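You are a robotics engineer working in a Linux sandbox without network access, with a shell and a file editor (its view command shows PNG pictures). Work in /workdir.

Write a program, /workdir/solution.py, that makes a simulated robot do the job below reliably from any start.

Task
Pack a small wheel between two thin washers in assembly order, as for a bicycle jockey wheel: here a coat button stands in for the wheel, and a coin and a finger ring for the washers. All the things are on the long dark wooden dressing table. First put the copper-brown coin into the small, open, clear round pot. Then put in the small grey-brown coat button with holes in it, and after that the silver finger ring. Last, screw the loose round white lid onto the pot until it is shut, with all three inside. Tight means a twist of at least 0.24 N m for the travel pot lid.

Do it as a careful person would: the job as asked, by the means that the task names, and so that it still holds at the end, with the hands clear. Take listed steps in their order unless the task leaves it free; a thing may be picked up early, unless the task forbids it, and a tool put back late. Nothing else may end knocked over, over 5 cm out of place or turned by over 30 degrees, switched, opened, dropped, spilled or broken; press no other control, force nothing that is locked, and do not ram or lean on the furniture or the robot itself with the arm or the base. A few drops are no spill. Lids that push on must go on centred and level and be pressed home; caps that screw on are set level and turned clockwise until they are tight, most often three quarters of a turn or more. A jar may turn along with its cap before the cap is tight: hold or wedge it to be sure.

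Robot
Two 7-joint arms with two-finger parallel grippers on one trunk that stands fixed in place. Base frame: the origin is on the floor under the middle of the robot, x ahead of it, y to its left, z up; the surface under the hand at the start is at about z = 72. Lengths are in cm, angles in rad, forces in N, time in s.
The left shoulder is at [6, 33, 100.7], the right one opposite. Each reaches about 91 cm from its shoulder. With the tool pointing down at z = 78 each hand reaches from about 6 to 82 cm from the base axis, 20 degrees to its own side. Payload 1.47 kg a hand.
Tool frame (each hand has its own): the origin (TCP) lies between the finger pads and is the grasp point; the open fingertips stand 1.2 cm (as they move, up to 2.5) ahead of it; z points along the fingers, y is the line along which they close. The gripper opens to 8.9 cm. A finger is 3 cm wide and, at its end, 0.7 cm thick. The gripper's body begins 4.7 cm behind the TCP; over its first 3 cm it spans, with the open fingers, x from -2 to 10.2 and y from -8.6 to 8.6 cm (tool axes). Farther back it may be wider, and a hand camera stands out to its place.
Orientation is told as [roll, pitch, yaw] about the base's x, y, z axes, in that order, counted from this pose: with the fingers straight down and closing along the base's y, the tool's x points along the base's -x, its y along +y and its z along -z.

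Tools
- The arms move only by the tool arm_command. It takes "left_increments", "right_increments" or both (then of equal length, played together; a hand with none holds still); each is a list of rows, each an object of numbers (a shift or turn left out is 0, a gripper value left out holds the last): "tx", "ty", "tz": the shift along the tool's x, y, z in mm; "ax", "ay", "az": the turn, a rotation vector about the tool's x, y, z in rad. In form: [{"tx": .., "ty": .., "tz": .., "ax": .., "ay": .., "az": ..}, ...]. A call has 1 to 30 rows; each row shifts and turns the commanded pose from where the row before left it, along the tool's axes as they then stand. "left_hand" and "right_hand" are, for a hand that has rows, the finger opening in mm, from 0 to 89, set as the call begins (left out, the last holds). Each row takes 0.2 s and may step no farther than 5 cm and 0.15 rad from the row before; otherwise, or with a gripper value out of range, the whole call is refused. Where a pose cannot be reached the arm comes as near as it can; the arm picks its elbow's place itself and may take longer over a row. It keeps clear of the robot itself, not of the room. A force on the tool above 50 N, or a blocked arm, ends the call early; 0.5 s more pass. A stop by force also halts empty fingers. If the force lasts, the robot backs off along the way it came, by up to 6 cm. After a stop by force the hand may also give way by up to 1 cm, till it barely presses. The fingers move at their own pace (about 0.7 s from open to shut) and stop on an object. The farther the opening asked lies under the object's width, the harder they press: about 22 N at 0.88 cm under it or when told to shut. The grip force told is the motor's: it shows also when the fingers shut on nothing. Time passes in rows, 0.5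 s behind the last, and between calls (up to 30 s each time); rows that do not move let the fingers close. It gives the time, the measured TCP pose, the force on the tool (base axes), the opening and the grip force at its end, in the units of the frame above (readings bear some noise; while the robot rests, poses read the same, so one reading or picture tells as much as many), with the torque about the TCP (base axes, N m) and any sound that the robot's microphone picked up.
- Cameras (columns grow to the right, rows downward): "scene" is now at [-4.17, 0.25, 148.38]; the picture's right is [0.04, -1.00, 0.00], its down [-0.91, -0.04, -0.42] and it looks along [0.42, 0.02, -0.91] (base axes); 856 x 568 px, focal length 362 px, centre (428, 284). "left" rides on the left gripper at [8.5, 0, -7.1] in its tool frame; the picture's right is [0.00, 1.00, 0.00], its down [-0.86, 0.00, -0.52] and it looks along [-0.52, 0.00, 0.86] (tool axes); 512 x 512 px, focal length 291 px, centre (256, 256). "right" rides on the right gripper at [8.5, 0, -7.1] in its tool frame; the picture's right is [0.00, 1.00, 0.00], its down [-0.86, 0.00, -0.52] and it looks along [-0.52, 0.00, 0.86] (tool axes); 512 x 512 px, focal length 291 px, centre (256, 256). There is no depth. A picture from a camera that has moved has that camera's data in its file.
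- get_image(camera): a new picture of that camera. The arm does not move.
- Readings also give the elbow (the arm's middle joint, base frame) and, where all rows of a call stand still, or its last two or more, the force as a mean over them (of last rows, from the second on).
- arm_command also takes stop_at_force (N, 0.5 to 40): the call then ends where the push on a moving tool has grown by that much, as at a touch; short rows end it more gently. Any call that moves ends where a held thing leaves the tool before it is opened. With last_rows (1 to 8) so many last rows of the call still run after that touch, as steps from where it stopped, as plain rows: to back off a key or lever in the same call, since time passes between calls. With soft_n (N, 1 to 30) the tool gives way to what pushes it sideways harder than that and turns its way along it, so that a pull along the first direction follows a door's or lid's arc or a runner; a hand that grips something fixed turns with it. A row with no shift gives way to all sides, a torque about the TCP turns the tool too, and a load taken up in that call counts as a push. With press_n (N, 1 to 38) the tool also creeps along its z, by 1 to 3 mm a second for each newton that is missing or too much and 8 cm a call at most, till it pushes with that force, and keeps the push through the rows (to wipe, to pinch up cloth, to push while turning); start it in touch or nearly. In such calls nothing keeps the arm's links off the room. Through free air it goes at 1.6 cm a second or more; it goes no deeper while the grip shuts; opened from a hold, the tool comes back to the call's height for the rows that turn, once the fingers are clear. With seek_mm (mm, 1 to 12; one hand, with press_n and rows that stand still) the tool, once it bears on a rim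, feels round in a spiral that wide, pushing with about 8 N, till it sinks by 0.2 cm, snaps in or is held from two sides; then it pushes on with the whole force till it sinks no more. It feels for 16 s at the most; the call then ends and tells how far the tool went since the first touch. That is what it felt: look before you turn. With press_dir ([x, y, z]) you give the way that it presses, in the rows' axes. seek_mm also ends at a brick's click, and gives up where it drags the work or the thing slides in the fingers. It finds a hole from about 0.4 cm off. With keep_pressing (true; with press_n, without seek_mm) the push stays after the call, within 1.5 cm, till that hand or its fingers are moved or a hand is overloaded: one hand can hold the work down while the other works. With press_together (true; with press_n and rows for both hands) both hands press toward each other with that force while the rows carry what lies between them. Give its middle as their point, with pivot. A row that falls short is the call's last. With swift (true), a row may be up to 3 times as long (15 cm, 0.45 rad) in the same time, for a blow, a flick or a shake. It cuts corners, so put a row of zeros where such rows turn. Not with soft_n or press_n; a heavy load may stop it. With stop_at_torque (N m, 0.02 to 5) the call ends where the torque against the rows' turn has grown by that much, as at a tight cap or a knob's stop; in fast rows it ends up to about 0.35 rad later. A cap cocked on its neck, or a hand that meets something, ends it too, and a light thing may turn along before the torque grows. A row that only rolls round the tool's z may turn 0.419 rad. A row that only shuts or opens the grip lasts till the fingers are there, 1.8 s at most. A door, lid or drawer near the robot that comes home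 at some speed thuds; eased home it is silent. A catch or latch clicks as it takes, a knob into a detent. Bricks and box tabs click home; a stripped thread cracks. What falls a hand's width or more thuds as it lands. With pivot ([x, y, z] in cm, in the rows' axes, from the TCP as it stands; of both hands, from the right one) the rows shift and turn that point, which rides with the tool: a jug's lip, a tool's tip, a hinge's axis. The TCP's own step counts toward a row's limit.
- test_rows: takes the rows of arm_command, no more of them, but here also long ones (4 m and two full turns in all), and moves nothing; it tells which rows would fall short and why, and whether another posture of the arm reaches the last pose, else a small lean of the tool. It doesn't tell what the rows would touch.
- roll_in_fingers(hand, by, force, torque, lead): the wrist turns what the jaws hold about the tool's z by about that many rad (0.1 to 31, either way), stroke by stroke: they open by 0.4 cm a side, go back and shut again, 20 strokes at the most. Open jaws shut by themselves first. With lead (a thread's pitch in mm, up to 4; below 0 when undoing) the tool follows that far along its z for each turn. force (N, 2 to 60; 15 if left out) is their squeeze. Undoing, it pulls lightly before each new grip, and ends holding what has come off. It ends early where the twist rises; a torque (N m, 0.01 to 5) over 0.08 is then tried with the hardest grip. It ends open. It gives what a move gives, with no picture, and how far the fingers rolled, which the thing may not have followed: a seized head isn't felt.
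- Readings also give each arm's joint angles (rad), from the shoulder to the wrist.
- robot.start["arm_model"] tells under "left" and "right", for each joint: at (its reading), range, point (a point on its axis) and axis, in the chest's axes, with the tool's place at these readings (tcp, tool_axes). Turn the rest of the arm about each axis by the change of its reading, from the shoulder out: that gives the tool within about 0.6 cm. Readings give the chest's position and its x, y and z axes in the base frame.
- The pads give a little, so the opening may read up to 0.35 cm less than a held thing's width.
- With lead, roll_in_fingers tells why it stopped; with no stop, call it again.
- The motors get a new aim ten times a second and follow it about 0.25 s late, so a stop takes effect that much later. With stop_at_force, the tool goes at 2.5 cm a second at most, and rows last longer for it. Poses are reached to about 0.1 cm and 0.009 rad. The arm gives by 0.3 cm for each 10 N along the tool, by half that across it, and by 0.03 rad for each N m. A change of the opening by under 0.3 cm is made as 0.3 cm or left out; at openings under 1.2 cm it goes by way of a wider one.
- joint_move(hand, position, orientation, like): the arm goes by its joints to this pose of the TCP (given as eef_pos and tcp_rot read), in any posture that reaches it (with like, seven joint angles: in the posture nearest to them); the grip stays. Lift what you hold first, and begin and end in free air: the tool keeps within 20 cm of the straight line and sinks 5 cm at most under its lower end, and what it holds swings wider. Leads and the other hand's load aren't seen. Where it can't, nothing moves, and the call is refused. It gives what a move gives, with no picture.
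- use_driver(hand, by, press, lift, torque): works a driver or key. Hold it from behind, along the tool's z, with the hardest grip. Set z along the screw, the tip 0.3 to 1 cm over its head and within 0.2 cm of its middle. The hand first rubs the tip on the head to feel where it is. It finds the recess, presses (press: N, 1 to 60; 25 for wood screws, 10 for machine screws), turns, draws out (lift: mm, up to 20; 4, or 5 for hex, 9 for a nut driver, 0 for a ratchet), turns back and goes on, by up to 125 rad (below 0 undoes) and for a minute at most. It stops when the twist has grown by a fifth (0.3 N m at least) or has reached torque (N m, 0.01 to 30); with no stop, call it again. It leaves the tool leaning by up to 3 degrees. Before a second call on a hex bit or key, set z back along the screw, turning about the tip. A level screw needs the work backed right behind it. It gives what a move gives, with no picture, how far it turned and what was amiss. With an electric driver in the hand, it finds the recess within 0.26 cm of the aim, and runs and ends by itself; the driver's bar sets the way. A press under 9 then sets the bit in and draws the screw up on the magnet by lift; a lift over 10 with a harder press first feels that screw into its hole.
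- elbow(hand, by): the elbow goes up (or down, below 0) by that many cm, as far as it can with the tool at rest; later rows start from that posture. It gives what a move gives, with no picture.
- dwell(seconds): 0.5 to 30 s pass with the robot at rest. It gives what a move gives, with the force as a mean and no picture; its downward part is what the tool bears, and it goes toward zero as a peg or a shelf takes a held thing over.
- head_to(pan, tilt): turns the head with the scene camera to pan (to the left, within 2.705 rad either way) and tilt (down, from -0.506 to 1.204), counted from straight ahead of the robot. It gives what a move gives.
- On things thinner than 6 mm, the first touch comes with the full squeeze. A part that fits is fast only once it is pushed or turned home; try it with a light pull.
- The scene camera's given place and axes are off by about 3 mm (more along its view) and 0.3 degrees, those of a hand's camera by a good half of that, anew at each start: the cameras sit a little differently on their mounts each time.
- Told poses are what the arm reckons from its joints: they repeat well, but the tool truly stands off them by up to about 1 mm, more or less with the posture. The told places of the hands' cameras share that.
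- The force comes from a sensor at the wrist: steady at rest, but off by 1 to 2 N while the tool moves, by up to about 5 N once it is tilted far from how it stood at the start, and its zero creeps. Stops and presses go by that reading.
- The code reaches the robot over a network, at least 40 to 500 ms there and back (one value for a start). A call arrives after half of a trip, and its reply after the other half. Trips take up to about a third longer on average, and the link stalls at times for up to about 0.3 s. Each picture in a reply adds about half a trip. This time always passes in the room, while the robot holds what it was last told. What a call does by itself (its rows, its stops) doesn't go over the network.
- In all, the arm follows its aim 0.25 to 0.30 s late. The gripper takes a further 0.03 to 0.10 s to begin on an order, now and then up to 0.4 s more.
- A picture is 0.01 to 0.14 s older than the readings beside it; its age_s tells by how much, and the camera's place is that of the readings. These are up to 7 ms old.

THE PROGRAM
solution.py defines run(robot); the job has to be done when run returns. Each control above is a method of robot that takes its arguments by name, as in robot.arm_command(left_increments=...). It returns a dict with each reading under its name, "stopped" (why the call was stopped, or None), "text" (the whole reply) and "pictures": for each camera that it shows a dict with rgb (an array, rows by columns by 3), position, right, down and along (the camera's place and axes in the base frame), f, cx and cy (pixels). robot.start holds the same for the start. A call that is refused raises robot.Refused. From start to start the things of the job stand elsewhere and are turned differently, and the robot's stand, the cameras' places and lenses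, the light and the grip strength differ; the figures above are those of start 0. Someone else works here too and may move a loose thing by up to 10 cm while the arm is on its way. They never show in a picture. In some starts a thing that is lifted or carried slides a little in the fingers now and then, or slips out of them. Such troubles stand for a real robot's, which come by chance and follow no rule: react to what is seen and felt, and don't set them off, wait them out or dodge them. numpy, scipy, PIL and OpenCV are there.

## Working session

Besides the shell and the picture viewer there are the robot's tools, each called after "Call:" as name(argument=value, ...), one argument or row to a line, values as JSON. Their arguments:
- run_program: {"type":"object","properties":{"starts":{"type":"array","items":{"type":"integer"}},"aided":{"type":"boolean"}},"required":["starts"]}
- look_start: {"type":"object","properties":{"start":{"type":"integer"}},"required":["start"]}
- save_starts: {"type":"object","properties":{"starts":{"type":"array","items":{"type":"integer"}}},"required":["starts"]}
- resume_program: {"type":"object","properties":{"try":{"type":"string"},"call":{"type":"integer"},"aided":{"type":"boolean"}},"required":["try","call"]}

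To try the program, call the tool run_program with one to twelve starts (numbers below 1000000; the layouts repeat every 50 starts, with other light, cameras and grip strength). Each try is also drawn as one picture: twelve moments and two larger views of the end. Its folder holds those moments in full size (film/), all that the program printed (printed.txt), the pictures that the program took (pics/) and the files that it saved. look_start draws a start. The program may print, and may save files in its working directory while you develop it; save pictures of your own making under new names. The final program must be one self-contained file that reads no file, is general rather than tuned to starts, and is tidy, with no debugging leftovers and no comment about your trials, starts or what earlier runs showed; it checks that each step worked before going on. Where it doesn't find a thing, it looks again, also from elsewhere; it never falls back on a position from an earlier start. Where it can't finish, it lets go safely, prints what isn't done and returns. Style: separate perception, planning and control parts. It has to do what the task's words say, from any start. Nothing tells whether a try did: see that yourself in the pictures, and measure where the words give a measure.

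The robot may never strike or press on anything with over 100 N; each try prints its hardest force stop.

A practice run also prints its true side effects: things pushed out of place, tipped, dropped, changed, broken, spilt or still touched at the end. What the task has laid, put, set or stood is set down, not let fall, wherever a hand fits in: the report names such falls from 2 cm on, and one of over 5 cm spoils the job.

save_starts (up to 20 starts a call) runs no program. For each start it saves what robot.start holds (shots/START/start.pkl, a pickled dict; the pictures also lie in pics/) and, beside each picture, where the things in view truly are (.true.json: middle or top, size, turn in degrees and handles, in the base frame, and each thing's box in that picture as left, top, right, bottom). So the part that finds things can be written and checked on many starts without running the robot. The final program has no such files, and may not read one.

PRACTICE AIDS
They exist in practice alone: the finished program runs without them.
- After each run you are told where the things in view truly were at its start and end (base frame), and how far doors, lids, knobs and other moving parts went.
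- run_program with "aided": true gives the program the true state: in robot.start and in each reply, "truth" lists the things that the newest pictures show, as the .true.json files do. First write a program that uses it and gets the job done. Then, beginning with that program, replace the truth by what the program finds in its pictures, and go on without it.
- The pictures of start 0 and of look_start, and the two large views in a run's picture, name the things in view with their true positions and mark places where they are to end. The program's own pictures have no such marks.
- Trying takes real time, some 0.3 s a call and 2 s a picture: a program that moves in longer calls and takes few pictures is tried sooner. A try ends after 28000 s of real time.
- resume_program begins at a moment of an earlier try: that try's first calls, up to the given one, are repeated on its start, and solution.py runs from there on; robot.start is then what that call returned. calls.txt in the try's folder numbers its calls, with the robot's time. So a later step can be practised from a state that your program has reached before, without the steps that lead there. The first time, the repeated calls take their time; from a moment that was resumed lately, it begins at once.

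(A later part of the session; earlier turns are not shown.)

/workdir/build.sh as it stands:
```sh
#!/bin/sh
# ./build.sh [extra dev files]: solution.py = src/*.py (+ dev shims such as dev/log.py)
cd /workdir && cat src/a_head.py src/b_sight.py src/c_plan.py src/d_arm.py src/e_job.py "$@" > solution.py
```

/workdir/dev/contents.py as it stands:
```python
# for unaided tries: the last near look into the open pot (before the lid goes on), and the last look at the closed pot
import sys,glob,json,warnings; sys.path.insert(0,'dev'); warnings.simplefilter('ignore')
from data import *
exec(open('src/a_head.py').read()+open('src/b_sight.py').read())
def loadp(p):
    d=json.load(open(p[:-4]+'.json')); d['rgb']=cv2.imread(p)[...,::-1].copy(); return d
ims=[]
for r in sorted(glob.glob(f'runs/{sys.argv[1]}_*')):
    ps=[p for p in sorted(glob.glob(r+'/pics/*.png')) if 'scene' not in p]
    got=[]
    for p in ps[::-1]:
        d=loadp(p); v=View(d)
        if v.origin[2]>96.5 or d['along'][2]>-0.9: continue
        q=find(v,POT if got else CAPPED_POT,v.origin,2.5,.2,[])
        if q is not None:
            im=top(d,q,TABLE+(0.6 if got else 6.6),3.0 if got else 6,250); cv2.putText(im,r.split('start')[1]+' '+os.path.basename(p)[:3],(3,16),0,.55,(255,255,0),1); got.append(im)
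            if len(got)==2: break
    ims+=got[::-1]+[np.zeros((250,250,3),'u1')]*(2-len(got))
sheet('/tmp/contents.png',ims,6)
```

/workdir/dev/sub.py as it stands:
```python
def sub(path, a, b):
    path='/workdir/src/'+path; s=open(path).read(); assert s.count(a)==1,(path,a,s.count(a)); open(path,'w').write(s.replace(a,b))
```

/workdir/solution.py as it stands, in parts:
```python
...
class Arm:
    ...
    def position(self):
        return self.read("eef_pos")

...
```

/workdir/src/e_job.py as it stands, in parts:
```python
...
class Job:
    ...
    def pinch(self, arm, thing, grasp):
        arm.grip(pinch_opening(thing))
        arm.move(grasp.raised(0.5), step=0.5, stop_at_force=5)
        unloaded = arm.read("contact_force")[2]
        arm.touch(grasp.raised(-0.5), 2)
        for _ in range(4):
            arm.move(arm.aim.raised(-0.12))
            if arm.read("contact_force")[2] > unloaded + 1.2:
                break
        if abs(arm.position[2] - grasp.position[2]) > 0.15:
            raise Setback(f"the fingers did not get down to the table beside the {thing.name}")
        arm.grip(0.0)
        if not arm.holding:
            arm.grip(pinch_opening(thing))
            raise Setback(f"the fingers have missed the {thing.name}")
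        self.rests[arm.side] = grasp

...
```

```bash
cd /workdir && ./build.sh && python3 dev/smoke.py && wc -l solution.py && tail -3 solution.py && md5sum solution.py
```

```text
{'pot': [59.6, 10.2], 'lid': [60.1, -3.2], 'button': [53.9, -0.9], 'ring': [50.2, -11.3], 'coin': [55.1, 13.3]} True
unknown set()
unused {'__doc__', '_', '__init__', '__builtins__'}
long []
1131 solution.py

def run(robot):
    Job(robot).run()
a56d0b06c2b3147a9ffab4acd7e8345c  solution.py
```

Call:
run_program(
  starts=[209,224,226,235,221,212,223,218,237,200],
)

```text
start 209: the program ran to its end; ended at 274 s after 193 calls; force stops 0; side effects: none; picture: runs/033_start209/film.png
truly, at the start (base frame, cm): coin middle [52.0, 18.0, 72.1], turned -90.0 degrees; travel pot middle [53.4, 4.6, 75.1], turned 143.0 degrees; coat button middle [48.3, -5.1, 72.2], turned -164.0 degrees; finger ring middle [52.0, -17.0, 72.1], turned -90.0 degrees; toner cap middle [73.8, -21.6, 84.4], turned -40.0 degrees; travel pot lid middle [60.0, -8.0, 72.7], turned -90.0 degrees; toner bottle middle [73.8, -21.6, 79.0], turned -40.0 degrees; coral lip tint cap middle [75.0, -13.7, 80.4], turned -78.0 degrees; sun cream tube middle [76.2, -18.1, 77.9], turned 105.0 degrees; eye cream jar lid middle [75.6, -26.3, 76.2], turned -90.0 degrees; coral lip tint middle [75.0, -13.7, 75.8], turned -78.0 degrees; serum cap middle [80.7, -14.3, 81.0], turned -160.0 degrees; baby oil cap middle [82.4, -26.7, 83.7], turned -82.0 degrees; eye cream jar middle [75.6, -26.3, 74.5], turned -90.0 degrees; sun cream tube cap middle [76.2, -18.1, 73.3], turned 105.0 degrees; violet perfume middle [79.0, -21.3, 75.9], turned -40.0 degrees
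truly, at the end (base frame, cm): coin middle [53.7, 3.9, 72.5], turned -137.0 degrees; travel pot middle [53.4, 4.7, 75.1], turned 146.0 degrees; coat button middle [52.6, 5.6, 72.7], turned 173.0 degrees; television power button middle [68.1, -58.0, 75.9], slid to -0.0 (shut 0.0, open 0.2); toner cap middle [73.8, -21.6, 84.4], turned -40.0 degrees; cotton pad box middle [64.2, -64.9, 77.5], turned -90.0 degrees; cloudy pouch middle [75.0, -47.5, 72.6]; powder compact lid middle [76.3, -33.7, 73.9], turned to -0.0 degrees (shut 0.0, open 110.0); eye cream jar lid middle [75.6, -26.3, 76.2], turned -90.0 degrees; toner bottle middle [73.8, -21.6, 79.0], turned -40.0 degrees; powder compact middle [76.4, -33.7, 72.9], turned -90.0 degrees; eye cream jar middle [75.6, -26.3, 74.5], turned -90.0 degrees; channel down button middle [77.5, 48.5, 73.7], slid to -0.0 (shut 0.0, open 0.2); emery board middle [78.2, -38.9, 72.5], turned 0.0 degrees; travel pot lid middle [53.4, 4.7, 77.8], turned 14.0 degrees; television remote middle [79.5, 48.5, 72.8], turned -90.0 degrees
truly, parts that move: television power button slides from 0 (shut) to 2 (open) mm: -0 at the start, -0 to -0 on the way, -0 at the end; powder compact lid turns from 0 (shut) to 110 (open) degrees: -0 at the start, -0 to -0 on the way, -0 at the end; top chest drawer slides from 0 (shut) to 328 (open) mm: 0 at the start, 0 to 0 on the way, 0 at the end; hair mist bottle button slides from 0 (shut) to 5 (open) mm: -0 at the start, -0 to -0 on the way, -0 at the end; channel down button slides from 0 (shut) to 2 (open) mm: -0 at the start, -0 to -0 on the way, -0 at the end
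The coin is in the pot.
The button is in the pot.
The ring is in the pot.
The lid is on: it went round by 249 degrees and took 0.41 N m.
The job is done.

start 224: the program ran to its end; ended at 316 s after 237 calls; force stops 0; side effects: none; picture: runs/033_start224/film.png
truly, at the start (base frame, cm): coin middle [53.5, 13.2, 72.1], turned 11.0 degrees; travel pot middle [48.2, 4.2, 75.1], turned 6.0 degrees; coat button middle [51.8, -11.4, 72.2], turned 156.0 degrees; finger ring middle [52.8, -20.4, 72.1], turned -65.0 degrees; travel pot lid middle [60.0, -13.0, 72.7], turned -90.0 degrees; toner cap middle [73.8, -26.6, 84.4], turned -40.0 degrees; coral lip tint cap middle [75.0, -18.7, 80.4], turned -78.0 degrees; toner bottle middle [73.8, -26.6, 79.0], turned -40.0 degrees; sun cream tube middle [76.2, -23.1, 77.9], turned 105.0 degrees; coral lip tint middle [75.0, -18.7, 75.8], turned -78.0 degrees; serum cap middle [80.7, -19.3, 81.0], turned -160.0 degrees
truly, at the end (base frame, cm): travel pot middle [48.3, 4.2, 75.1], turned 6.0 degrees; toner cap middle [73.8, -26.6, 84.4], turned -40.0 degrees; toner bottle middle [73.8, -26.6, 79.0], turned -40.0 degrees; eye cream jar lid middle [75.6, -31.3, 76.2], turned -90.0 degrees; powder compact lid middle [76.3, -38.7, 73.9], turned to -0.0 degrees (shut 0.0, open 110.0); eye cream jar middle [75.6, -31.3, 74.5], turned -90.0 degrees; television power button middle [68.1, -63.0, 75.9], slid to -0.0 (shut 0.0, open 0.2); powder compact middle [76.4, -38.7, 72.9], turned -90.0 degrees; cloudy pouch middle [75.0, -52.5, 72.6]; sun cream tube middle [76.2, -23.1, 77.9], turned 105.0 degrees; sponge middle [75.0, 55.0, 73.6]; coral lip tint cap middle [75.0, -18.7, 80.4], turned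 -78.0 degrees; emery board middle [78.2, -43.9, 72.5], turned 0.0 degrees; cotton pad box middle [64.2, -69.9, 77.5], turned -90.0 degrees; violet perfume cap middle [79.0, -26.3, 78.8], turned -40.0 degrees; baby oil cap middle [82.4, -31.7, 83.7], turned -82.0 degrees
truly, parts that move: powder compact lid turns from 0 (shut) to 110 (open) degrees: -0 at the start, -0 to -0 on the way, -0 at the end; television power button slides from 0 (shut) to 2 (open) mm: -0 at the start, -0 to -0 on the way, -0 at the end; top chest drawer slides from 0 (shut) to 328 (open) mm: 0 at the start, 0 to 0 on the way, 0 at the end; hair dryer switch slides from 0 (shut) to 14 (open) mm: -0 at the start, -0 to -0 on the way, -0 at the end; middle chest drawer slides from 0 (shut) to 328 (open) mm: 0 at the start, 0 to 0 on the way, 0 at the end; channel down button slides from 0 (shut) to 2 (open) mm: -0 at the start, -0 to -0 on the way, -0 at the end; channel up button slides from 0 (shut) to 2 (open) mm: -0 at the start, -0 to -0 on the way, -0 at the end; standby button slides from 0 (shut) to 2 (open) mm: -0 at the start, -0 to -0 on the way, -0 at the end
Setback in the step 'put the coin into the pot': the left arm did not arrive (stopped in row 6 (left hand): the held thing left the tool)
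The coin is in the pot.
The button is in the pot.
The ring is in the pot.
The lid is on: it went round by 251 degrees and took 0.39 N m.
The job is done.

start 226: the program ran to its end; ended at 368 s after 279 calls; force stops 0; side effects: none; picture: runs/033_start226/film.png
truly, at the start (base frame, cm): coin middle [50.5, 18.0, 72.1], turned -92.0 degrees; travel pot middle [57.0, 0.7, 75.1], turned -10.0 degrees; coat button middle [53.2, -5.7, 72.2], turned 155.0 degrees; finger ring middle [52.0, -17.0, 72.1], turned -90.0 degrees; travel pot lid middle [60.0, -8.0, 72.7], turned -90.0 degrees
truly, at the end (base frame, cm): travel pot middle [57.1, 0.7, 75.1], turned -8.0 degrees; coat button middle [56.4, -0.2, 72.8], turned -178.0 degrees; television power button middle [68.1, -58.0, 75.9], slid to -0.0 (shut 0.0, open 0.2); cotton pad box middle [64.2, -64.9, 77.5], turned -90.0 degrees; toner cap middle [73.8, -21.6, 84.4], turned -40.0 degrees; cloudy pouch middle [75.0, -47.5, 72.6]; powder compact lid middle [76.3, -33.7, 73.9], turned to -0.0 degrees (shut 0.0, open 110.0); eye cream jar lid middle [75.6, -26.3, 76.2], turned -90.0 degrees; toner bottle middle [73.8, -21.6, 79.0], turned -40.0 degrees; powder compact middle [76.4, -33.7, 72.9], turned -90.0 degrees; eye cream jar middle [75.6, -26.3, 74.5], turned -90.0 degrees; emery board middle [78.2, -38.9, 72.5], turned 0.0 degrees; baby oil cap middle [82.4, -26.7, 83.7], turned -82.0 degrees; television remote middle [79.5, 48.5, 72.8], turned -90.0 degrees; sponge middle [75.0, 60.0, 73.6]; sun cream tube middle [76.2, -18.1, 77.9], turned 105.0 degrees
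truly, parts that move: television power button slides from 0 (shut) to 2 (open) mm: -0 at the start, -0 to -0 on the way, -0 at the end; powder compact lid turns from 0 (shut) to 110 (open) degrees: -0 at the start, -0 to -0 on the way, -0 at the end; top chest drawer slides from 0 (shut) to 328 (open) mm: 0 at the start, 0 to 0 on the way, 0 at the end; hair mist bottle button slides from 0 (shut) to 5 (open) mm: -0 at the start, -0 to -0 on the way, -0 at the end
The coin is in the pot.
The button is in the pot.
Setback in the step 'put the ring into the pot': the fingers have missed the ring
Setback in the step 'put the ring into the pot': the ring is 5.9 cm from where it was
Setback in the step 'put the ring into the pot': the fingers have missed the ring
Setback in the step 'put the ring into the pot': the right arm did not arrive (stopped in row 3 (right hand): the held thing left the tool)
The ring is in the pot.
The lid is on: it went round by 250 degrees and took 0.40 N m.
The job is done.

start 235: the program ran to its end; ended at 312 s after 203 calls; force stops 0; side effects: none; picture: runs/033_start235/film.png
truly, at the start (base frame, cm): coin middle [57.3, 24.3, 72.1], turned 98.0 degrees; travel pot middle [73.3, 22.9, 75.1], turned 169.0 degrees; coat button middle [53.9, -0.9, 72.2], turned -156.0 degrees; finger ring middle [55.7, -13.0, 72.1], turned 37.0 degrees; travel pot lid middle [65.0, -3.0, 72.7], turned -90.0 degrees; toner cap middle [78.8, -16.6, 84.4], turned -40.0 degrees; coral lip tint cap middle [80.0, -8.7, 80.4], turned -78.0 degrees; toner bottle middle [78.8, -16.6, 79.0], turned -40.0 degrees
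truly, at the end (base frame, cm): travel pot middle [73.3, 23.0, 75.1], turned 167.0 degrees; baby shoe middle [59.1, -66.2, 77.4]; cotton pad box middle [69.2, -59.9, 77.5], turned -90.0 degrees; travel pot lid middle [73.3, 23.0, 77.8], turned 7.0 degrees; plastic basket middle [56.0, -71.7, 77.4], turned -103.0 degrees; cloudy pouch middle [80.0, -42.5, 72.6]; toner cap middle [78.8, -16.6, 84.4], turned -40.0 degrees; body scrub tube middle [53.8, -78.0, 78.2], turned -171.0 degrees; powder compact lid middle [81.4, -28.7, 73.9], turned to -0.0 degrees (shut 0.0, open 110.0); eye cream jar lid middle [80.6, -21.3, 76.2], turned -90.0 degrees; face mist bottle button middle [58.0, -79.9, 84.8], slid to -0.0 (shut 0.0, open 0.5); face mist bottle cap middle [58.0, -79.9, 84.3], turned 30.0 degrees; emery board middle [83.2, -33.9, 72.5], turned 0.0 degrees; toner bottle middle [78.8, -16.6, 79.0], turned -40.0 degrees; eye cream jar middle [80.6, -21.3, 74.5], turned -90.0 degrees; face mist bottle middle [58.0, -79.9, 77.9], turned 30.0 degrees
truly, parts that move: television power button slides from 0 (shut) to 2 (open) mm: -0 at the start, -0 to -0 on the way, -0 at the end; powder compact lid turns from 0 (shut) to 110 (open) degrees: -0 at the start, -0 to -0 on the way, -0 at the end; top chest drawer slides from 0 (shut) to 328 (open) mm: 0 at the start, 0 to 0 on the way, 0 at the end; hair dryer switch slides from 0 (shut) to 14 (open) mm: -0 at the start, -0 to -0 on the way, -0 at the end; middle chest drawer slides from 0 (shut) to 328 (open) mm: 0 at the start, 0 to 0 on the way, 0 at the end; face mist bottle button slides from 0 (shut) to 5 (open) mm: -0 at the start, -0 to -0 on the way, -0 at the end
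The coin is in the pot.
The button is in the pot.
The ring is in the pot.
The lid is on: it went round by 250 degrees and took 0.41 N m.
The job is done.

start 221: the program ran to its end; ended at 555 s after 452 calls; force stops 0; side effects: none; picture: runs/033_start221/film.png
truly, at the start (base frame, cm): coin middle [58.7, 25.0, 72.1], turned -152.0 degrees; travel pot middle [69.8, 26.9, 75.1], turned 83.0 degrees; coat button middle [58.4, -0.6, 72.2], turned -148.0 degrees; finger ring middle [58.6, -13.8, 72.1], turned 63.0 degrees; travel pot lid middle [65.0, -3.0, 72.7], turned -90.0 degrees; toner cap middle [78.8, -16.6, 84.4], turned -40.0 degrees; coral lip tint cap middle [80.0, -8.7, 80.4], turned -78.0 degrees; toner bottle middle [78.8, -16.6, 79.0], turned -40.0 degrees; coral lip tint middle [80.0, -8.7, 75.8], turned -78.0 degrees; sun cream tube middle [81.2, -13.1, 77.9], turned 105.0 degrees; powder brush middle [77.3, 8.3, 73.2], turned -32.0 degrees; serum cap middle [85.7, -9.3, 81.0], turned -160.0 degrees
truly, at the end (base frame, cm): travel pot middle [70.1, 26.6, 75.1], turned 78.0 degrees; travel pot lid middle [70.1, 26.6, 77.8], turned 6.0 degrees; baby shoe middle [59.1, -66.2, 77.4]; cotton pad box middle [69.2, -59.9, 77.5], turned -90.0 degrees; television power button middle [73.1, -53.0, 75.9], slid to -0.0 (shut 0.0, open 0.2); plastic basket middle [56.0, -71.7, 77.4], turned -103.0 degrees; cloudy pouch middle [80.0, -42.5, 72.6]; toner cap middle [78.8, -16.6, 84.4], turned -40.0 degrees; powder compact lid middle [81.4, -28.7, 73.9], turned to -0.0 degrees (shut 0.0, open 110.0); eye cream jar lid middle [80.6, -21.3, 76.2], turned -90.0 degrees; emery board middle [83.2, -33.9, 72.5], turned 0.0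 degrees; toner bottle middle [78.8, -16.6, 79.0], turned -40.0 degrees; eye cream jar middle [80.6, -21.3, 74.5], turned -90.0 degrees; hair dryer middle [90.8, 34.3, 75.4], turned 90.0 degrees
truly, parts that move: television power button slides from 0 (shut) to 2 (open) mm: -0 at the start, -0 to -0 on the way, -0 at the end; powder compact lid turns from 0 (shut) to 110 (open) degrees: -0 at the start, -0 to -0 on the way, -0 at the end; top chest drawer slides from 0 (shut) to 328 (open) mm: 0 at the start, 0 to 0 on the way, 0 at the end; hair dryer switch slides from 0 (shut) to 14 (open) mm: -0 at the start, -0 to -0 on the way, -0 at the end; channel down button slides from 0 (shut) to 2 (open) mm: -0 at the start, -0 to -0 on the way, -0 at the end; channel up button slides from 0 (shut) to 2 (open) mm: -0 at the start, -0 to -0 on the way, -0 at the end; middle chest drawer slides from 0 (shut) to 328 (open) mm: 0 at the start, 0 to 0 on the way, 0 at the end; lotion pump slides from 0 (shut) to 14 (open) mm: -0 at the start, -0 to -0 on the way, -0 at the end
Setback in the step 'put the coin into the pot': the fingers did not get down to the table beside the coin
Setback in the step 'put the coin into the pot': the left arm did not arrive (stopped in row 3 (left hand): the held thing left the tool)
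Setback in the step 'put the coin into the pot': the fingers did not get down to the table beside the coin
Setback in the step 'put the coin into the pot': the fingers did not get down to the table beside the coin
Setback in the step 'put the coin into the pot': the left arm did not arrive (stopped in row 5 (left hand): the held thing left the tool)
Setback in the step 'put the coin into the pot': the fingers did not get down to the table beside the coin
Setback in the step 'put the coin into the pot': the fingers did not get down to the table beside the coin
The coin is in the pot.
The button is in the pot.
Setback in the step 'put the ring into the pot': the fingers did not get down to the table beside the ring
Setback in the step 'put the ring into the pot': the left arm did not arrive (stopped in row 7 (left hand): the held thing left the tool)
Setback in the step 'put the ring into the pot': the fingers did not get down to the table beside the ring
Setback in the step 'put the ring into the pot': the fingers did not get down to the table beside the ring
The ring is in the pot.
The lid is on: it went round by 251 degrees and took 0.41 N m.
The job is done.

start 212: the program ran to its end; ended at 348 s after 266 calls; force stops 0; side effects: none; picture: runs/033_start212/film.png
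truly, at the start (base frame, cm): coin middle [56.4, 21.4, 72.1], turned 128.0 degrees; travel pot middle [65.9, 12.3, 75.1], turned 26.0 degrees; coat button middle [58.9, 1.2, 72.2], turned -75.0 degrees; finger ring middle [57.0, -12.0, 72.1], turned -90.0 degrees; travel pot lid middle [65.0, -3.0, 72.7], turned -90.0 degrees; toner cap middle [78.8, -16.6, 84.4], turned -40.0 degrees; coral lip tint cap middle [80.0, -8.7, 80.4], turned -78.0 degrees; toner bottle middle [78.8, -16.6, 79.0], turned -40.0 degrees; sun cream tube middle [81.2, -13.1, 77.9], turned 105.0 degrees
truly, at the end (base frame, cm): travel pot middle [66.1, 12.0, 75.1], turned 26.0 degrees; baby shoe middle [59.1, -66.2, 77.4]; cotton pad box middle [69.2, -59.9, 77.5], turned -90.0 degrees; television power button middle [73.1, -53.0, 75.9], slid to -0.0 (shut 0.0, open 0.2); face wash tube middle [51.2, -72.0, 78.2], turned 140.0 degrees; plastic basket middle [56.0, -71.7, 77.4], turned -103.0 degrees; travel pot lid middle [66.1, 12.0, 77.8], turned 3.0 degrees; day cream tube middle [50.6, -75.3, 78.0], turned 161.0 degrees; cloudy pouch middle [80.0, -42.5, 72.6]; toner cap middle [78.8, -16.6, 84.4], turned -40.0 degrees; body scrub tube middle [53.8, -78.0, 78.2], turned -171.0 degrees; powder compact lid middle [81.4, -28.7, 73.9], turned to -0.0 degrees (shut 0.0, open 110.0); eye cream jar lid middle [80.6, -21.3, 76.2], turned -90.0 degrees; face mist bottle button middle [58.0, -79.9, 84.8], slid to -0.0 (shut 0.0, open 0.5); face mist bottle cap middle [58.0, -79.9, 84.3], turned 30.0 degrees; emery board middle [83.2, -33.9, 72.5], turned 0.0 degrees
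truly, parts that move: television power button slides from 0 (shut) to 2 (open) mm: -0 at the start, -0 to -0 on the way, -0 at the end; powder compact lid turns from 0 (shut) to 110 (open) degrees: -0 at the start, -0 to -0 on the way, -0 at the end; top chest drawer slides from 0 (shut) to 328 (open) mm: 0 at the start, 0 to 0 on the way, 0 at the end; middle chest drawer slides from 0 (shut) to 328 (open) mm: 0 at the start, 0 to 0 on the way, 0 at the end; hair dryer switch slides from 0 (shut) to 14 (open) mm: -0 at the start, -0 to -0 on the way, -0 at the end; face mist bottle button slides from 0 (shut) to 5 (open) mm: -0 at the start, -0 to -0 on the way, -0 at the end
The coin is in the pot.
Setback in the step 'put the button into the pot': the left arm did not arrive (stopped in row 8 (left hand): the held thing left the tool)
The button is in the pot.
Setback in the step 'put the ring into the pot': the fingers have missed the ring
Setback in the step 'put the ring into the pot': the ring is 6.0 cm from where it was
The ring is in the pot.
The lid is on: it went round by 251 degrees and took 0.40 N m.
The job is done.

start 223: the program ran to its end; ended at 378 s after 274 calls; force stops 0; side effects: none; picture: runs/033_start223/film.png
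truly, at the start (base frame, cm): coin middle [48.8, 12.7, 72.1], turned 92.0 degrees; travel pot middle [57.3, 9.7, 75.1], turned 49.0 degrees; coat button middle [48.2, -9.2, 72.2], turned 45.0 degrees; finger ring middle [49.2, -20.1, 72.1], turned -180.0 degrees; travel pot lid middle [55.0, -13.0, 72.7], turned -90.0 degrees; toner cap middle [68.8, -26.6, 84.4], turned -40.0 degrees; coral lip tint cap middle [70.0, -18.7, 80.4], turned -78.0 degrees; toner bottle middle [68.8, -26.6, 79.0], turned -40.0 degrees; sun cream tube middle [71.2, -23.1, 77.9], turned 105.0 degrees; coral lip tint middle [70.0, -18.7, 75.8], turned -78.0 degrees; serum cap middle [75.7, -19.3, 81.0], turned -160.0 degrees; violet perfume cap middle [74.0, -26.3, 78.8], turned -40.0 degrees; powder brush middle [67.3, -1.7, 73.2], turned -32.0 degrees; eye cream jar lid middle [70.6, -31.3, 76.2], turned -90.0 degrees; sun cream tube cap middle [71.2, -23.1, 73.3], turned 105.0 degrees; baby oil cap middle [77.4, -31.7, 83.7], turned -82.0 degrees
truly, at the end (base frame, cm): travel pot middle [60.2, 5.4, 75.1], turned 49.0 degrees; toner cap middle [68.8, -26.6, 84.4], turned -40.0 degrees; toner bottle middle [68.8, -26.6, 79.0], turned -40.0 degrees; eye cream jar lid middle [70.6, -31.3, 76.2], turned -90.0 degrees; powder compact lid middle [71.3, -38.7, 73.9], turned to -0.0 degrees (shut 0.0, open 110.0); eye cream jar middle [70.6, -31.3, 74.5], turned -90.0 degrees; powder compact middle [71.4, -38.7, 72.9], turned -90.0 degrees; television power button middle [63.1, -63.0, 75.9], slid to -0.0 (shut 0.0, open 0.2); cloudy pouch middle [70.0, -52.5, 72.6]; baby oil cap middle [77.4, -31.7, 83.7], turned -82.0 degrees; sun cream tube middle [71.2, -23.1, 77.9], turned 105.0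 degrees; emery board middle [73.2, -43.9, 72.5], turned 0.0 degrees; sponge middle [70.0, 55.0, 73.6]; violet perfume cap middle [74.0, -26.3, 78.8], turned -40.0 degrees; coral lip tint cap middle [70.0, -18.7, 80.4], turned -78.0 degrees; television remote middle [74.5, 43.5, 72.8], turned -90.0 degrees
truly, parts that move: powder compact lid turns from 0 (shut) to 110 (open) degrees: -0 at the start, -0 to -0 on the way, -0 at the end; television power button slides from 0 (shut) to 2 (open) mm: -0 at the start, -0 to -0 on the way, -0 at the end; top chest drawer slides from 0 (shut) to 328 (open) mm: 0 at the start, 0 to 0 on the way, 0 at the end; hair dryer switch slides from 0 (shut) to 14 (open) mm: -0 at the start, -0 to -0 on the way, -0 at the end; channel down button slides from 0 (shut) to 2 (open) mm: -0 at the start, -0 to -0 on the way, -0 at the end; channel up button slides from 0 (shut) to 2 (open) mm: -0 at the start, -0 to -0 on the way, -0 at the end; standby button slides from 0 (shut) to 2 (open) mm: -0 at the start, -0 to -0 on the way, -0 at the end
Setback in the step 'put the coin into the pot': the pot is not seen where it was
The coin is in the pot.
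The button is in the pot.
Setback in the step 'put the ring into the pot': the right arm did not arrive (stopped in row 7 (right hand): the held thing left the tool)
The ring is in the pot.
The lid is on: it went round by 250 degrees and took 0.40 N m.
The job is done.

start 218: the program ran to its end; ended at 316 s after 224 calls; force stops 0; side effects: none; picture: runs/033_start218/film.png
truly, at the start (base frame, cm): coin middle [52.0, 18.0, 72.1], turned -90.0 degrees; travel pot middle [47.3, 1.3, 75.1], turned -176.0 degrees; coat button middle [48.9, -6.1, 72.2], turned -104.0 degrees; finger ring middle [51.0, -18.3, 72.1], turned 139.0 degrees; toner cap middle [73.8, -21.6, 84.4], turned -40.0 degrees; travel pot lid middle [60.0, -8.0, 72.7], turned -90.0 degrees; coral lip tint cap middle [75.0, -13.7, 80.4], turned -78.0 degrees; toner bottle middle [73.8, -21.6, 79.0], turned -40.0 degrees
truly, at the end (base frame, cm): travel pot middle [47.3, 1.3, 75.1], turned -176.0 degrees; coat button middle [47.0, 1.3, 72.8], turned -37.0 degrees; television power button middle [68.1, -58.0, 75.9], slid to -0.0 (shut 0.0, open 0.2); toner cap middle [73.8, -21.6, 84.4], turned -40.0 degrees; cotton pad box middle [64.2, -64.9, 77.5], turned -90.0 degrees; cloudy pouch middle [75.0, -47.5, 72.6]; powder compact lid middle [76.3, -33.7, 73.9], turned to -0.0 degrees (shut 0.0, open 110.0); eye cream jar lid middle [75.6, -26.3, 76.2], turned -90.0 degrees; toner bottle middle [73.8, -21.6, 79.0], turned -40.0 degrees; powder compact middle [76.4, -33.7, 72.9], turned -90.0 degrees; eye cream jar middle [75.6, -26.3, 74.5], turned -90.0 degrees; channel down button middle [77.5, 48.5, 73.7], slid to -0.0 (shut 0.0, open 0.2); emery board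 middle [78.2, -38.9, 72.5], turned 0.0 degrees; baby oil cap middle [82.4, -26.7, 83.7], turned -82.0 degrees; television remote middle [79.5, 48.5, 72.8], turned -90.0 degrees; sponge middle [75.0, 60.0, 73.6]
truly, parts that move: channel down button slides from 0 (shut) to 2 (open) mm: -0 at the start, -0 to -0 on the way, -0 at the end; channel up button slides from 0 (shut) to 2 (open) mm: -0 at the start, -0 to -0 on the way, -0 at the end; television power button slides from 0 (shut) to 2 (open) mm: -0 at the start, -0 to -0 on the way, -0 at the end; powder compact lid turns from 0 (shut) to 110 (open) degrees: -0 at the start, -0 to -0 on the way, -0 at the end; top chest drawer slides from 0 (shut) to 328 (open) mm: 0 at the start, 0 to 0 on the way, 0 at the end; middle chest drawer slides from 0 (shut) to 328 (open) mm: 0 at the start, 0 to 0 on the way, 0 at the end
The coin is in the pot.
Setback in the step 'put the button into the pot': the right arm did not arrive (stopped in row 10 (right hand): the held thing left the tool)
The button is in the pot.
The ring is in the pot.
The lid is on: it went round by 250 degrees and took 0.39 N m.
The job is done.

start 237: the program ran to its end; ended at 331 s after 201 calls; force stops 0; side effects: none; picture: runs/033_start237/film.png
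truly, at the start (base frame, cm): coin middle [52.0, 23.0, 72.1], turned -90.0 degrees; travel pot middle [46.2, 15.8, 75.1], turned 55.0 degrees; coat button middle [53.0, -0.9, 72.2], turned -124.0 degrees; finger ring middle [50.7, -13.9, 72.1], turned 146.0 degrees; travel pot lid middle [60.0, -3.0, 72.7], turned -90.0 degrees; toner cap middle [73.8, -16.6, 84.4], turned -40.0 degrees
truly, at the end (base frame, cm): coin middle [45.4, 15.6, 72.5], turned -147.0 degrees; travel pot middle [46.2, 15.8, 75.1], turned 55.0 degrees; travel pot lid middle [46.2, 15.8, 77.8], turned 7.0 degrees; television power button middle [68.1, -53.0, 75.9], slid to -0.0 (shut 0.0, open 0.2); cotton pad box middle [64.2, -59.9, 77.5], turned -90.0 degrees; baby shoe middle [54.1, -66.2, 77.4]; cloudy pouch middle [75.0, -42.5, 72.6]; plastic basket middle [51.0, -71.7, 77.4], turned -103.0 degrees; toner cap middle [73.8, -16.6, 84.4], turned -40.0 degrees; powder compact lid middle [76.4, -28.7, 73.9], turned to -0.0 degrees (shut 0.0, open 110.0); powder compact middle [76.4, -28.7, 72.9], turned -90.0 degrees; emery board middle [78.2, -33.9, 72.5], turned 0.0 degrees; eye cream jar lid middle [75.6, -21.3, 76.2], turned -90.0 degrees; toner bottle middle [73.8, -16.6, 79.0], turned -40.0 degrees; eye cream jar middle [75.6, -21.3, 74.5], turned -90.0 degrees; hair dryer middle [85.8, 34.3, 75.4], turned 90.0 degrees
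truly, parts that move: top chest drawer slides from 0 (shut) to 328 (open) mm: 0 at the start, 0 to 0 on the way, 0 at the end; television power button slides from 0 (shut) to 2 (open) mm: -0 at the start, -0 to -0 on the way, -0 at the end; powder compact lid turns from 0 (shut) to 110 (open) degrees: -0 at the start, -0 to -0 on the way, -0 at the end; hair dryer switch slides from 0 (shut) to 14 (open) mm: -0 at the start, -0 to -0 on the way, -0 at the end; middle chest drawer slides from 0 (shut) to 328 (open) mm: 0 at the start, 0 to 0 on the way, 0 at the end
The coin is in the pot.
The button is in the pot.
The ring is in the pot.
The lid is on: it went round by 250 degrees and took 0.42 N m.
The job is done.

start 200: the program ran to its end; ended at 360 s after 208 calls; force stops 0; side effects: none; picture: runs/033_start200/film.png
truly, at the start (base frame, cm): coin middle [47.0, 18.0, 72.1], turned -90.0 degrees; travel pot middle [40.4, -5.1, 75.1], turned -92.0 degrees; coat button middle [49.0, -6.9, 72.2], turned 59.0 degrees; finger ring middle [48.2, -18.9, 72.1], turned 26.0 degrees; toner cap middle [68.8, -21.6, 84.4], turned -40.0 degrees; hair dryer middle [80.8, 29.3, 75.4], turned 90.0 degrees; powder brush middle [67.3, 3.3, 73.2], turned -32.0 degrees; travel pot lid middle [55.0, -8.0, 72.7], turned -90.0 degrees; hair dryer switch middle [82.6, 24.0, 76.9], slid to -0.0 (shut 0.0, open 1.4); coral lip tint cap middle [70.0, -13.7, 80.4], turned -78.0 degrees; toner bottle middle [68.8, -21.6, 79.0], turned -40.0 degrees; hair brush middle [73.5, 3.0, 73.2], turned -86.0 degrees; top chest drawer middle [56.2, 8.9, 58.8], slid to 0.0 (shut 0.0, open 32.8); sun cream tube middle [71.2, -18.1, 77.9], turned 105.0 degrees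; eye cream jar lid middle [70.6, -26.3, 76.2], turned -90.0 degrees; baby oil cap middle [77.4, -26.7, 83.7], turned -82.0 degrees
truly, at the end (base frame, cm): travel pot middle [40.3, -5.1, 75.1], turned -93.0 degrees; television power button middle [63.1, -58.0, 75.9], slid to -0.0 (shut 0.0, open 0.2); toner cap middle [68.8, -21.6, 84.4], turned -40.0 degrees; cotton pad box middle [59.2, -64.9, 77.5], turned -90.0 degrees; powder compact lid middle [71.3, -33.7, 73.9], turned to -0.0 degrees (shut 0.0, open 110.0); cloudy pouch middle [70.0, -47.5, 72.6]; eye cream jar lid middle [70.6, -26.3, 76.2], turned -90.0 degrees; powder compact middle [71.4, -33.7, 72.9], turned -90.0 degrees; toner bottle middle [68.8, -21.6, 79.0], turned -40.0 degrees; channel down button middle [72.5, 48.5, 73.7], slid to -0.0 (shut 0.0, open 0.2); eye cream jar middle [70.6, -26.3, 74.5], turned -90.0 degrees; emery board middle [73.2, -38.9, 72.5], turned 0.0 degrees; baby oil cap middle [77.4, -26.7, 83.7], turned -82.0 degrees; television remote middle [74.5, 48.5, 72.8], turned -90.0 degrees; violet perfume cap middle [74.0, -21.3, 78.8], turned -40.0 degrees; sponge middle [70.0, 60.0, 73.6]
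truly, parts that move: hair dryer switch slides from 0 (shut) to 14 (open) mm: -0 at the start, -0 to -0 on the way, -0 at the end; top chest drawer slides from 0 (shut) to 328 (open) mm: 0 at the start, 0 to 0 on the way, 0 at the end; channel down button slides from 0 (shut) to 2 (open) mm: -0 at the start, -0 to -0 on the way, -0 at the end; channel up button slides from 0 (shut) to 2 (open) mm: -0 at the start, -0 to -0 on the way, -0 at the end; standby button slides from 0 (shut) to 2 (open) mm: -0 at the start, -0 to -0 on the way, -0 at the end; television power button slides from 0 (shut) to 2 (open) mm: -0 at the start, -0 to -0 on the way, -0 at the end; powder compact lid turns from 0 (shut) to 110 (open) degrees: -0 at the start, -0 to -0 on the way, -0 at the end
The coin is in the pot.
The button is in the pot.
The ring is in the pot.
The lid is on: it went round by 250 degrees and took 0.40 N m.
The job is done.
```

```bash
cd /workdir && cp solution.py /workdir/dev/clean_033.py && python3 dev/contents.py 033 && ./build.sh dev/log.py
```

```text
(no output)
```

View /tmp/contents.png

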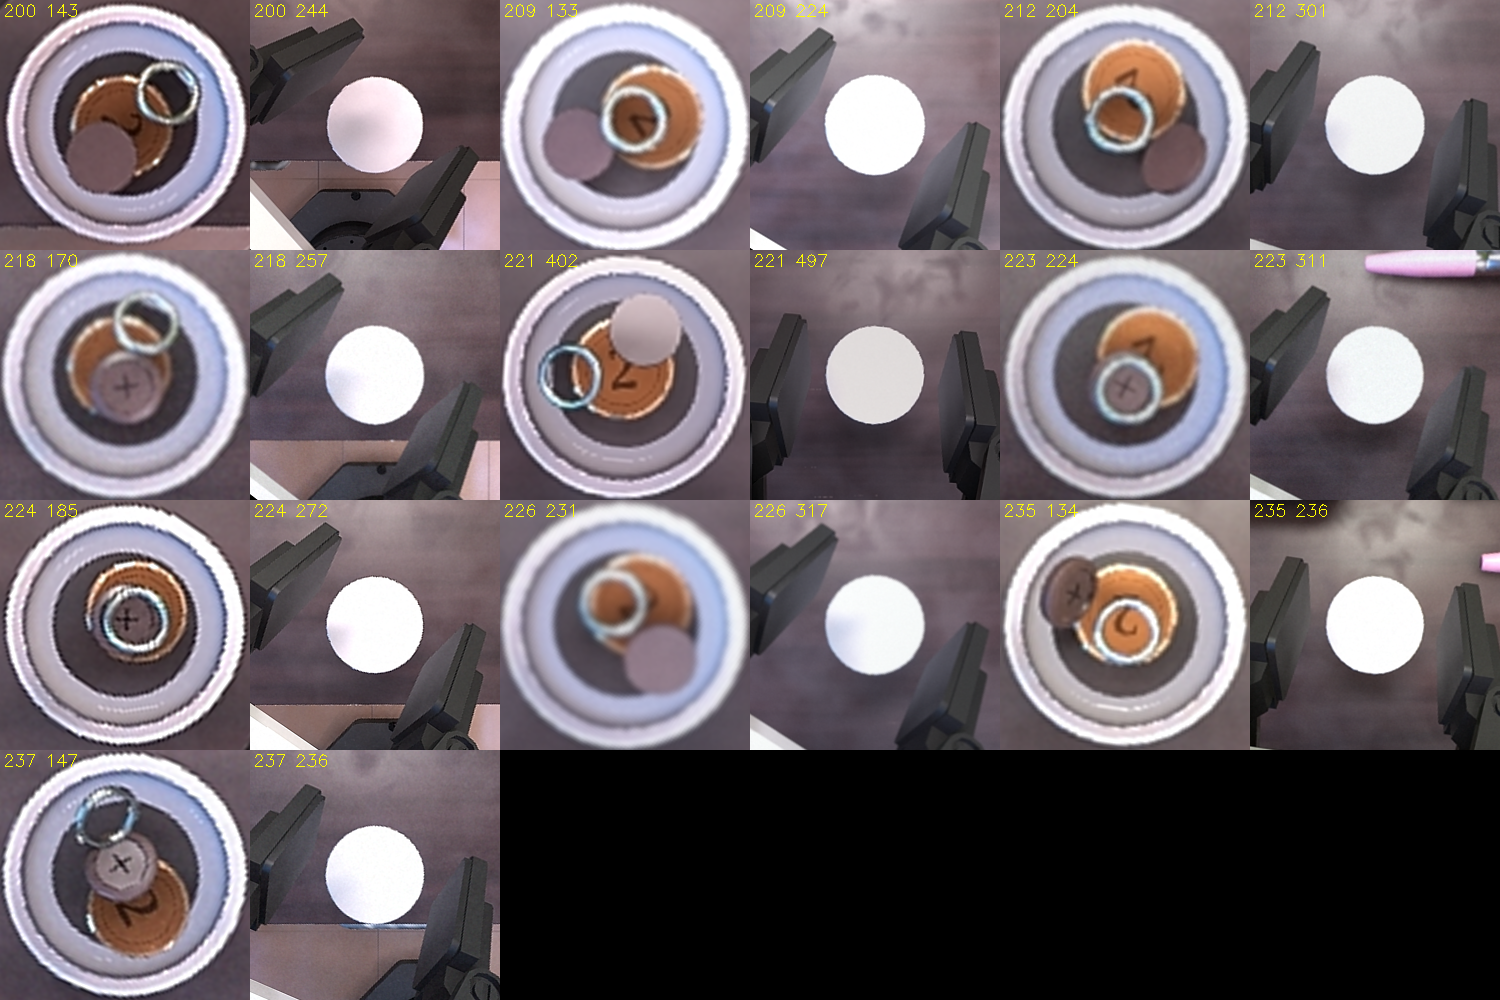

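Call:
run_program(
  starts=[221,226],
  aided=true,
)

```text
start 221: the program ran to its end; ended at 297 s after 222 calls; force stops 0; side effects: none; picture: runs/034_start221/film.png
truly, at the start (base frame, cm): coin middle [58.7, 25.0, 72.1], turned -152.0 degrees; travel pot middle [69.8, 26.9, 75.1], turned 83.0 degrees; coat button middle [58.4, -0.6, 72.2], turned -148.0 degrees; finger ring middle [58.6, -13.8, 72.1], turned 63.0 degrees; travel pot lid middle [65.0, -3.0, 72.7], turned -90.0 degrees; toner cap middle [78.8, -16.6, 84.4], turned -40.0 degrees; coral lip tint cap middle [80.0, -8.7, 80.4], turned -78.0 degrees; toner bottle middle [78.8, -16.6, 79.0], turned -40.0 degrees; coral lip tint middle [80.0, -8.7, 75.8], turned -78.0 degrees; sun cream tube middle [81.2, -13.1, 77.9], turned 105.0 degrees; powder brush middle [77.3, 8.3, 73.2], turned -32.0 degrees; serum cap middle [85.7, -9.3, 81.0], turned -160.0 degrees
truly, at the end (base frame, cm): travel pot middle [70.0, 26.7, 75.1], turned 78.0 degrees; travel pot lid middle [70.0, 26.7, 77.8], turned 3.0 degrees; baby shoe middle [59.1, -66.2, 77.4]; cotton pad box middle [69.2, -59.9, 77.5], turned -90.0 degrees; television power button middle [73.1, -53.0, 75.9], slid to -0.0 (shut 0.0, open 0.2); plastic basket middle [56.0, -71.7, 77.4], turned -103.0 degrees; cloudy pouch middle [80.0, -42.5, 72.6]; toner cap middle [78.8, -16.6, 84.4], turned -40.0 degrees; powder compact lid middle [81.4, -28.7, 73.9], turned to -0.0 degrees (shut 0.0, open 110.0); eye cream jar lid middle [80.6, -21.3, 76.2], turned -90.0 degrees; emery board middle [83.2, -33.9, 72.5], turned 0.0 degrees; toner bottle middle [78.8, -16.6, 79.0], turned -40.0 degrees; eye cream jar middle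 [80.6, -21.3, 74.5], turned -90.0 degrees; hair dryer middle [90.8, 34.3, 75.4], turned 90.0 degrees
truly, parts that move: television power button slides from 0 (shut) to 2 (open) mm: -0 at the start, -0 to -0 on the way, -0 at the end; powder compact lid turns from 0 (shut) to 110 (open) degrees: -0 at the start, -0 to -0 on the way, -0 at the end; top chest drawer slides from 0 (shut) to 328 (open) mm: 0 at the start, 0 to 0 on the way, 0 at the end; hair dryer switch slides from 0 (shut) to 14 (open) mm: -0 at the start, -0 to -0 on the way, -0 at the end; channel up button slides from 0 (shut) to 2 (open) mm: -0 at the start, -0 to -0 on the way, -0 at the end; middle chest drawer slides from 0 (shut) to 328 (open) mm: 0 at the start, 0 to 0 on the way, 0 at the end; channel down button slides from 0 (shut) to 2 (open) mm: -0 at the start, -0 to -0 on the way, -0 at the end
The coin is in the pot.
The button is in the pot.
Setback in the step 'put the ring into the pot': the fingers did not get down to the table beside the ring
The ring is in the pot.
The lid is on: it went round by 252 degrees and took 0.42 N m.
The job is done.

start 226: the program ran to its end; ended at 268 s after 193 calls; force stops 0; side effects: none; picture: runs/034_start226/film.png
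truly, at the start (base frame, cm): coin middle [50.5, 18.0, 72.1], turned -92.0 degrees; travel pot middle [57.0, 0.7, 75.1], turned -10.0 degrees; coat button middle [53.2, -5.7, 72.2], turned 155.0 degrees; finger ring middle [52.0, -17.0, 72.1], turned -90.0 degrees; travel pot lid middle [60.0, -8.0, 72.7], turned -90.0 degrees
truly, at the end (base frame, cm): travel pot middle [57.0, 0.8, 75.1], turned -7.0 degrees; television power button middle [68.1, -58.0, 75.9], slid to -0.0 (shut 0.0, open 0.2); cotton pad box middle [64.2, -64.9, 77.5], turned -90.0 degrees; toner cap middle [73.8, -21.6, 84.4], turned -40.0 degrees; cloudy pouch middle [75.0, -47.5, 72.6]; powder compact lid middle [76.3, -33.7, 73.9], turned to -0.0 degrees (shut 0.0, open 110.0); eye cream jar lid middle [75.6, -26.3, 76.2], turned -90.0 degrees; toner bottle middle [73.8, -21.6, 79.0], turned -40.0 degrees; powder compact middle [76.4, -33.7, 72.9], turned -90.0 degrees; eye cream jar middle [75.6, -26.3, 74.5], turned -90.0 degrees; emery board middle [78.2, -38.9, 72.5], turned 0.0 degrees; baby oil cap middle [82.4, -26.7, 83.7], turned -82.0 degrees; television remote middle [79.5, 48.5, 72.8], turned -90.0 degrees; sponge middle [75.0, 60.0, 73.6]; sun cream tube middle [76.2, -18.1, 77.9], turned 105.0 degrees; violet perfume cap middle [79.0, -21.3, 78.8], turned -40.0 degrees
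truly, parts that move: television power button slides from 0 (shut) to 2 (open) mm: -0 at the start, -0 to -0 on the way, -0 at the end; powder compact lid turns from 0 (shut) to 110 (open) degrees: -0 at the start, -0 to -0 on the way, -0 at the end; top chest drawer slides from 0 (shut) to 328 (open) mm: 0 at the start, 0 to 0 on the way, 0 at the end; hair mist bottle button slides from 0 (shut) to 5 (open) mm: -0 at the start, -0 to -0 on the way, -0 at the end
The coin is in the pot.
The button is in the pot.
The ring is in the pot.
The lid is on: it went round by 250 degrees and took 0.39 N m.
The job is done.
```

```bash
cd /workdir && grep "GRASP\|pinch<\|PRINT" runs/034_start221/log.txt | grep -v "'stop_at_force': 5\|13.0}\|32.0}\|26.0}" | cut -c1-150; python3 dev/ring_stats.py 034; sed -n '14,42p' runs/033_start221/calls.txt | tr '\n' ';'
```

```text
    GRASP [58.13, 25.22, 74.79] -0.0 [0.136, 0.391, 0.012, 2.573, 0.002, -0.625, -0.009]
33 pinch<_pinch2 l arm_comma 10 {'stop_at_force': 2} [58.11, 25.19, 74.93] g3.2 F[0.0, 0.0, 0.1] M0.02 stopped in row 7 (left hand): the force on the 
34 pinch<_pinch2 l arm_comma 1  [58.1, 25.2, 74.92] g3.2 F[-0.5, 0.2, 2.6] M0.01  
35 pinch<_pinch2 l arm_comma 1 {'left_hand': 0.0} [58.12, 25.22, 74.95] g2.39 F[-0.4, 0.6, 3.2] M0.03  
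PRINT The coin is in the pot.
    GRASP [57.84, -0.13, 74.82] -0.0 [0.384, 0.557, 0.258, 2.241, 0.269, -0.468, -0.314]
63 pinch<_pinch2 l arm_comma 10 {'stop_at_force': 2} [57.81, -0.13, 74.97] g2.6 F[0.3, 0.0, 0.5] M0.0 stopped in row 6 (left hand): the force on the t
64 pinch<_pinch2 l arm_comma 1  [57.81, -0.08, 74.97] g2.6 F[0.6, -1.0, 1.9] M0.01  
65 pinch<_pinch2 l arm_comma 1 {'left_hand': 0.0} [57.8, -0.07, 74.96] g1.77 F[0.7, -0.2, 2.9] M0.03  
PRINT The button is in the pot.
    GRASP [57.48, -14.0, 74.8] 0.01 [0.773, 0.712, -0.03, 1.916, 0.021, -0.29, 0.01]
96 pinch<_pinch2 l arm_comma 10 {'stop_at_force': 2} [57.56, -14.08, 74.99] g1.25 F[0.3, -0.1, 0.7] M0.02 stopped in row 7 (left hand): the force on t
97 pinch<_pinch2 l arm_comma 1  [57.54, -14.04, 74.99] g1.25 F[0.6, -1.0, 1.8] M0.03  
PRINT Setback in the step 'put the ring into the pot': the fingers did not get down to the table beside the ring
    GRASP [57.49, -13.39, 74.8] -0.39 [0.124, 0.822, 0.71, 1.869, 0.408, -0.115, -1.075]
117 pinch<_pinch2 l arm_comma 10 {'stop_at_force': 2} [57.48, -13.44, 74.91] g1.25 F[0.0, 0.0, 0.5] M0.02 stopped in row 8 (left hand): the force on t
118 pinch<_pinch2 l arm_comma 1  [57.48, -13.44, 74.91] g1.25 F[-0.4, 0.4, 2.1] M0.02  
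119 pinch<_pinch2 l arm_comma 1 {'left_hand': 0.0} [57.51, -13.43, 74.89] g0.29 F[0.4, -0.1, 2.3] M0.04  
PRINT The ring is in the pot.
PRINT The lid is on: it went round by 252 degrees and took 0.42 N m.
PRINT The job is done.
034_start221 l -0.15 0.09 74.99  the fingers did not get down t
2 ok; mean [4.000e-02 8.000e-02 7.485e+01] std [0.03 0.04 0.05] min [1.00e-02 4.00e-02 7.48e+01] max [7.000e-02 1.300e-01 7.491e+01]
14 19.1 s get_image;15 20.2 s arm_command;16 21.7 s joint_move;17 22.5 s arm_command;18 22.6 s get_image;19 23.9 s arm_command;20 24.0 s get_image;21 24.2 s test_rows;22 25.5 s arm_command;23 28.9 s arm_command;24 30.7 s arm_command;25 31.5 s arm_command;26 33.0 s arm_command;27 35.2 s joint_move;28 37.6 s joint_move;29 38.7 s arm_command;30 38.8 s get_image;31 40.1 s arm_command;32 40.1 s get_image;33 42.1 s arm_command;34 45.0 s joint_move;35 45.8 s arm_command;36 45.9 s get_image;37 47.2 s arm_command;38 47.3 s get_image;39 47.5 s test_rows;40 48.5 s arm_command;41 52.0 s arm_command;42 53.8 s arm_command;
```

```bash
cd /workdir && cat > /tmp/p.py <<'EOF'
import sys; sys.path.insert(0,'dev')
from sub import sub
sub('e_job.py','''        if abs(arm.position[2] - grasp.position[2]) > 0.15:
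''','''        slack = 0.7 * thing.height + 0.05 * len(self.tried_pinches)  # grows, as the told height may be off
        if abs(arm.position[2] - grasp.position[2]) > slack:
''')
EOF
python3 /tmp/p.py && ./build.sh && python3 dev/smoke.py && md5sum solution.py
```

```text
{'pot': [59.6, 10.2], 'lid': [60.1, -3.2], 'button': [53.9, -0.9], 'ring': [50.2, -11.3], 'coin': [55.1, 13.3]} True
unknown set()
unused {'__init__', '_', '__doc__', '__builtins__'}
long []
e7de8dd64c67e42eebb8fc6a62035cfd  solution.py
```

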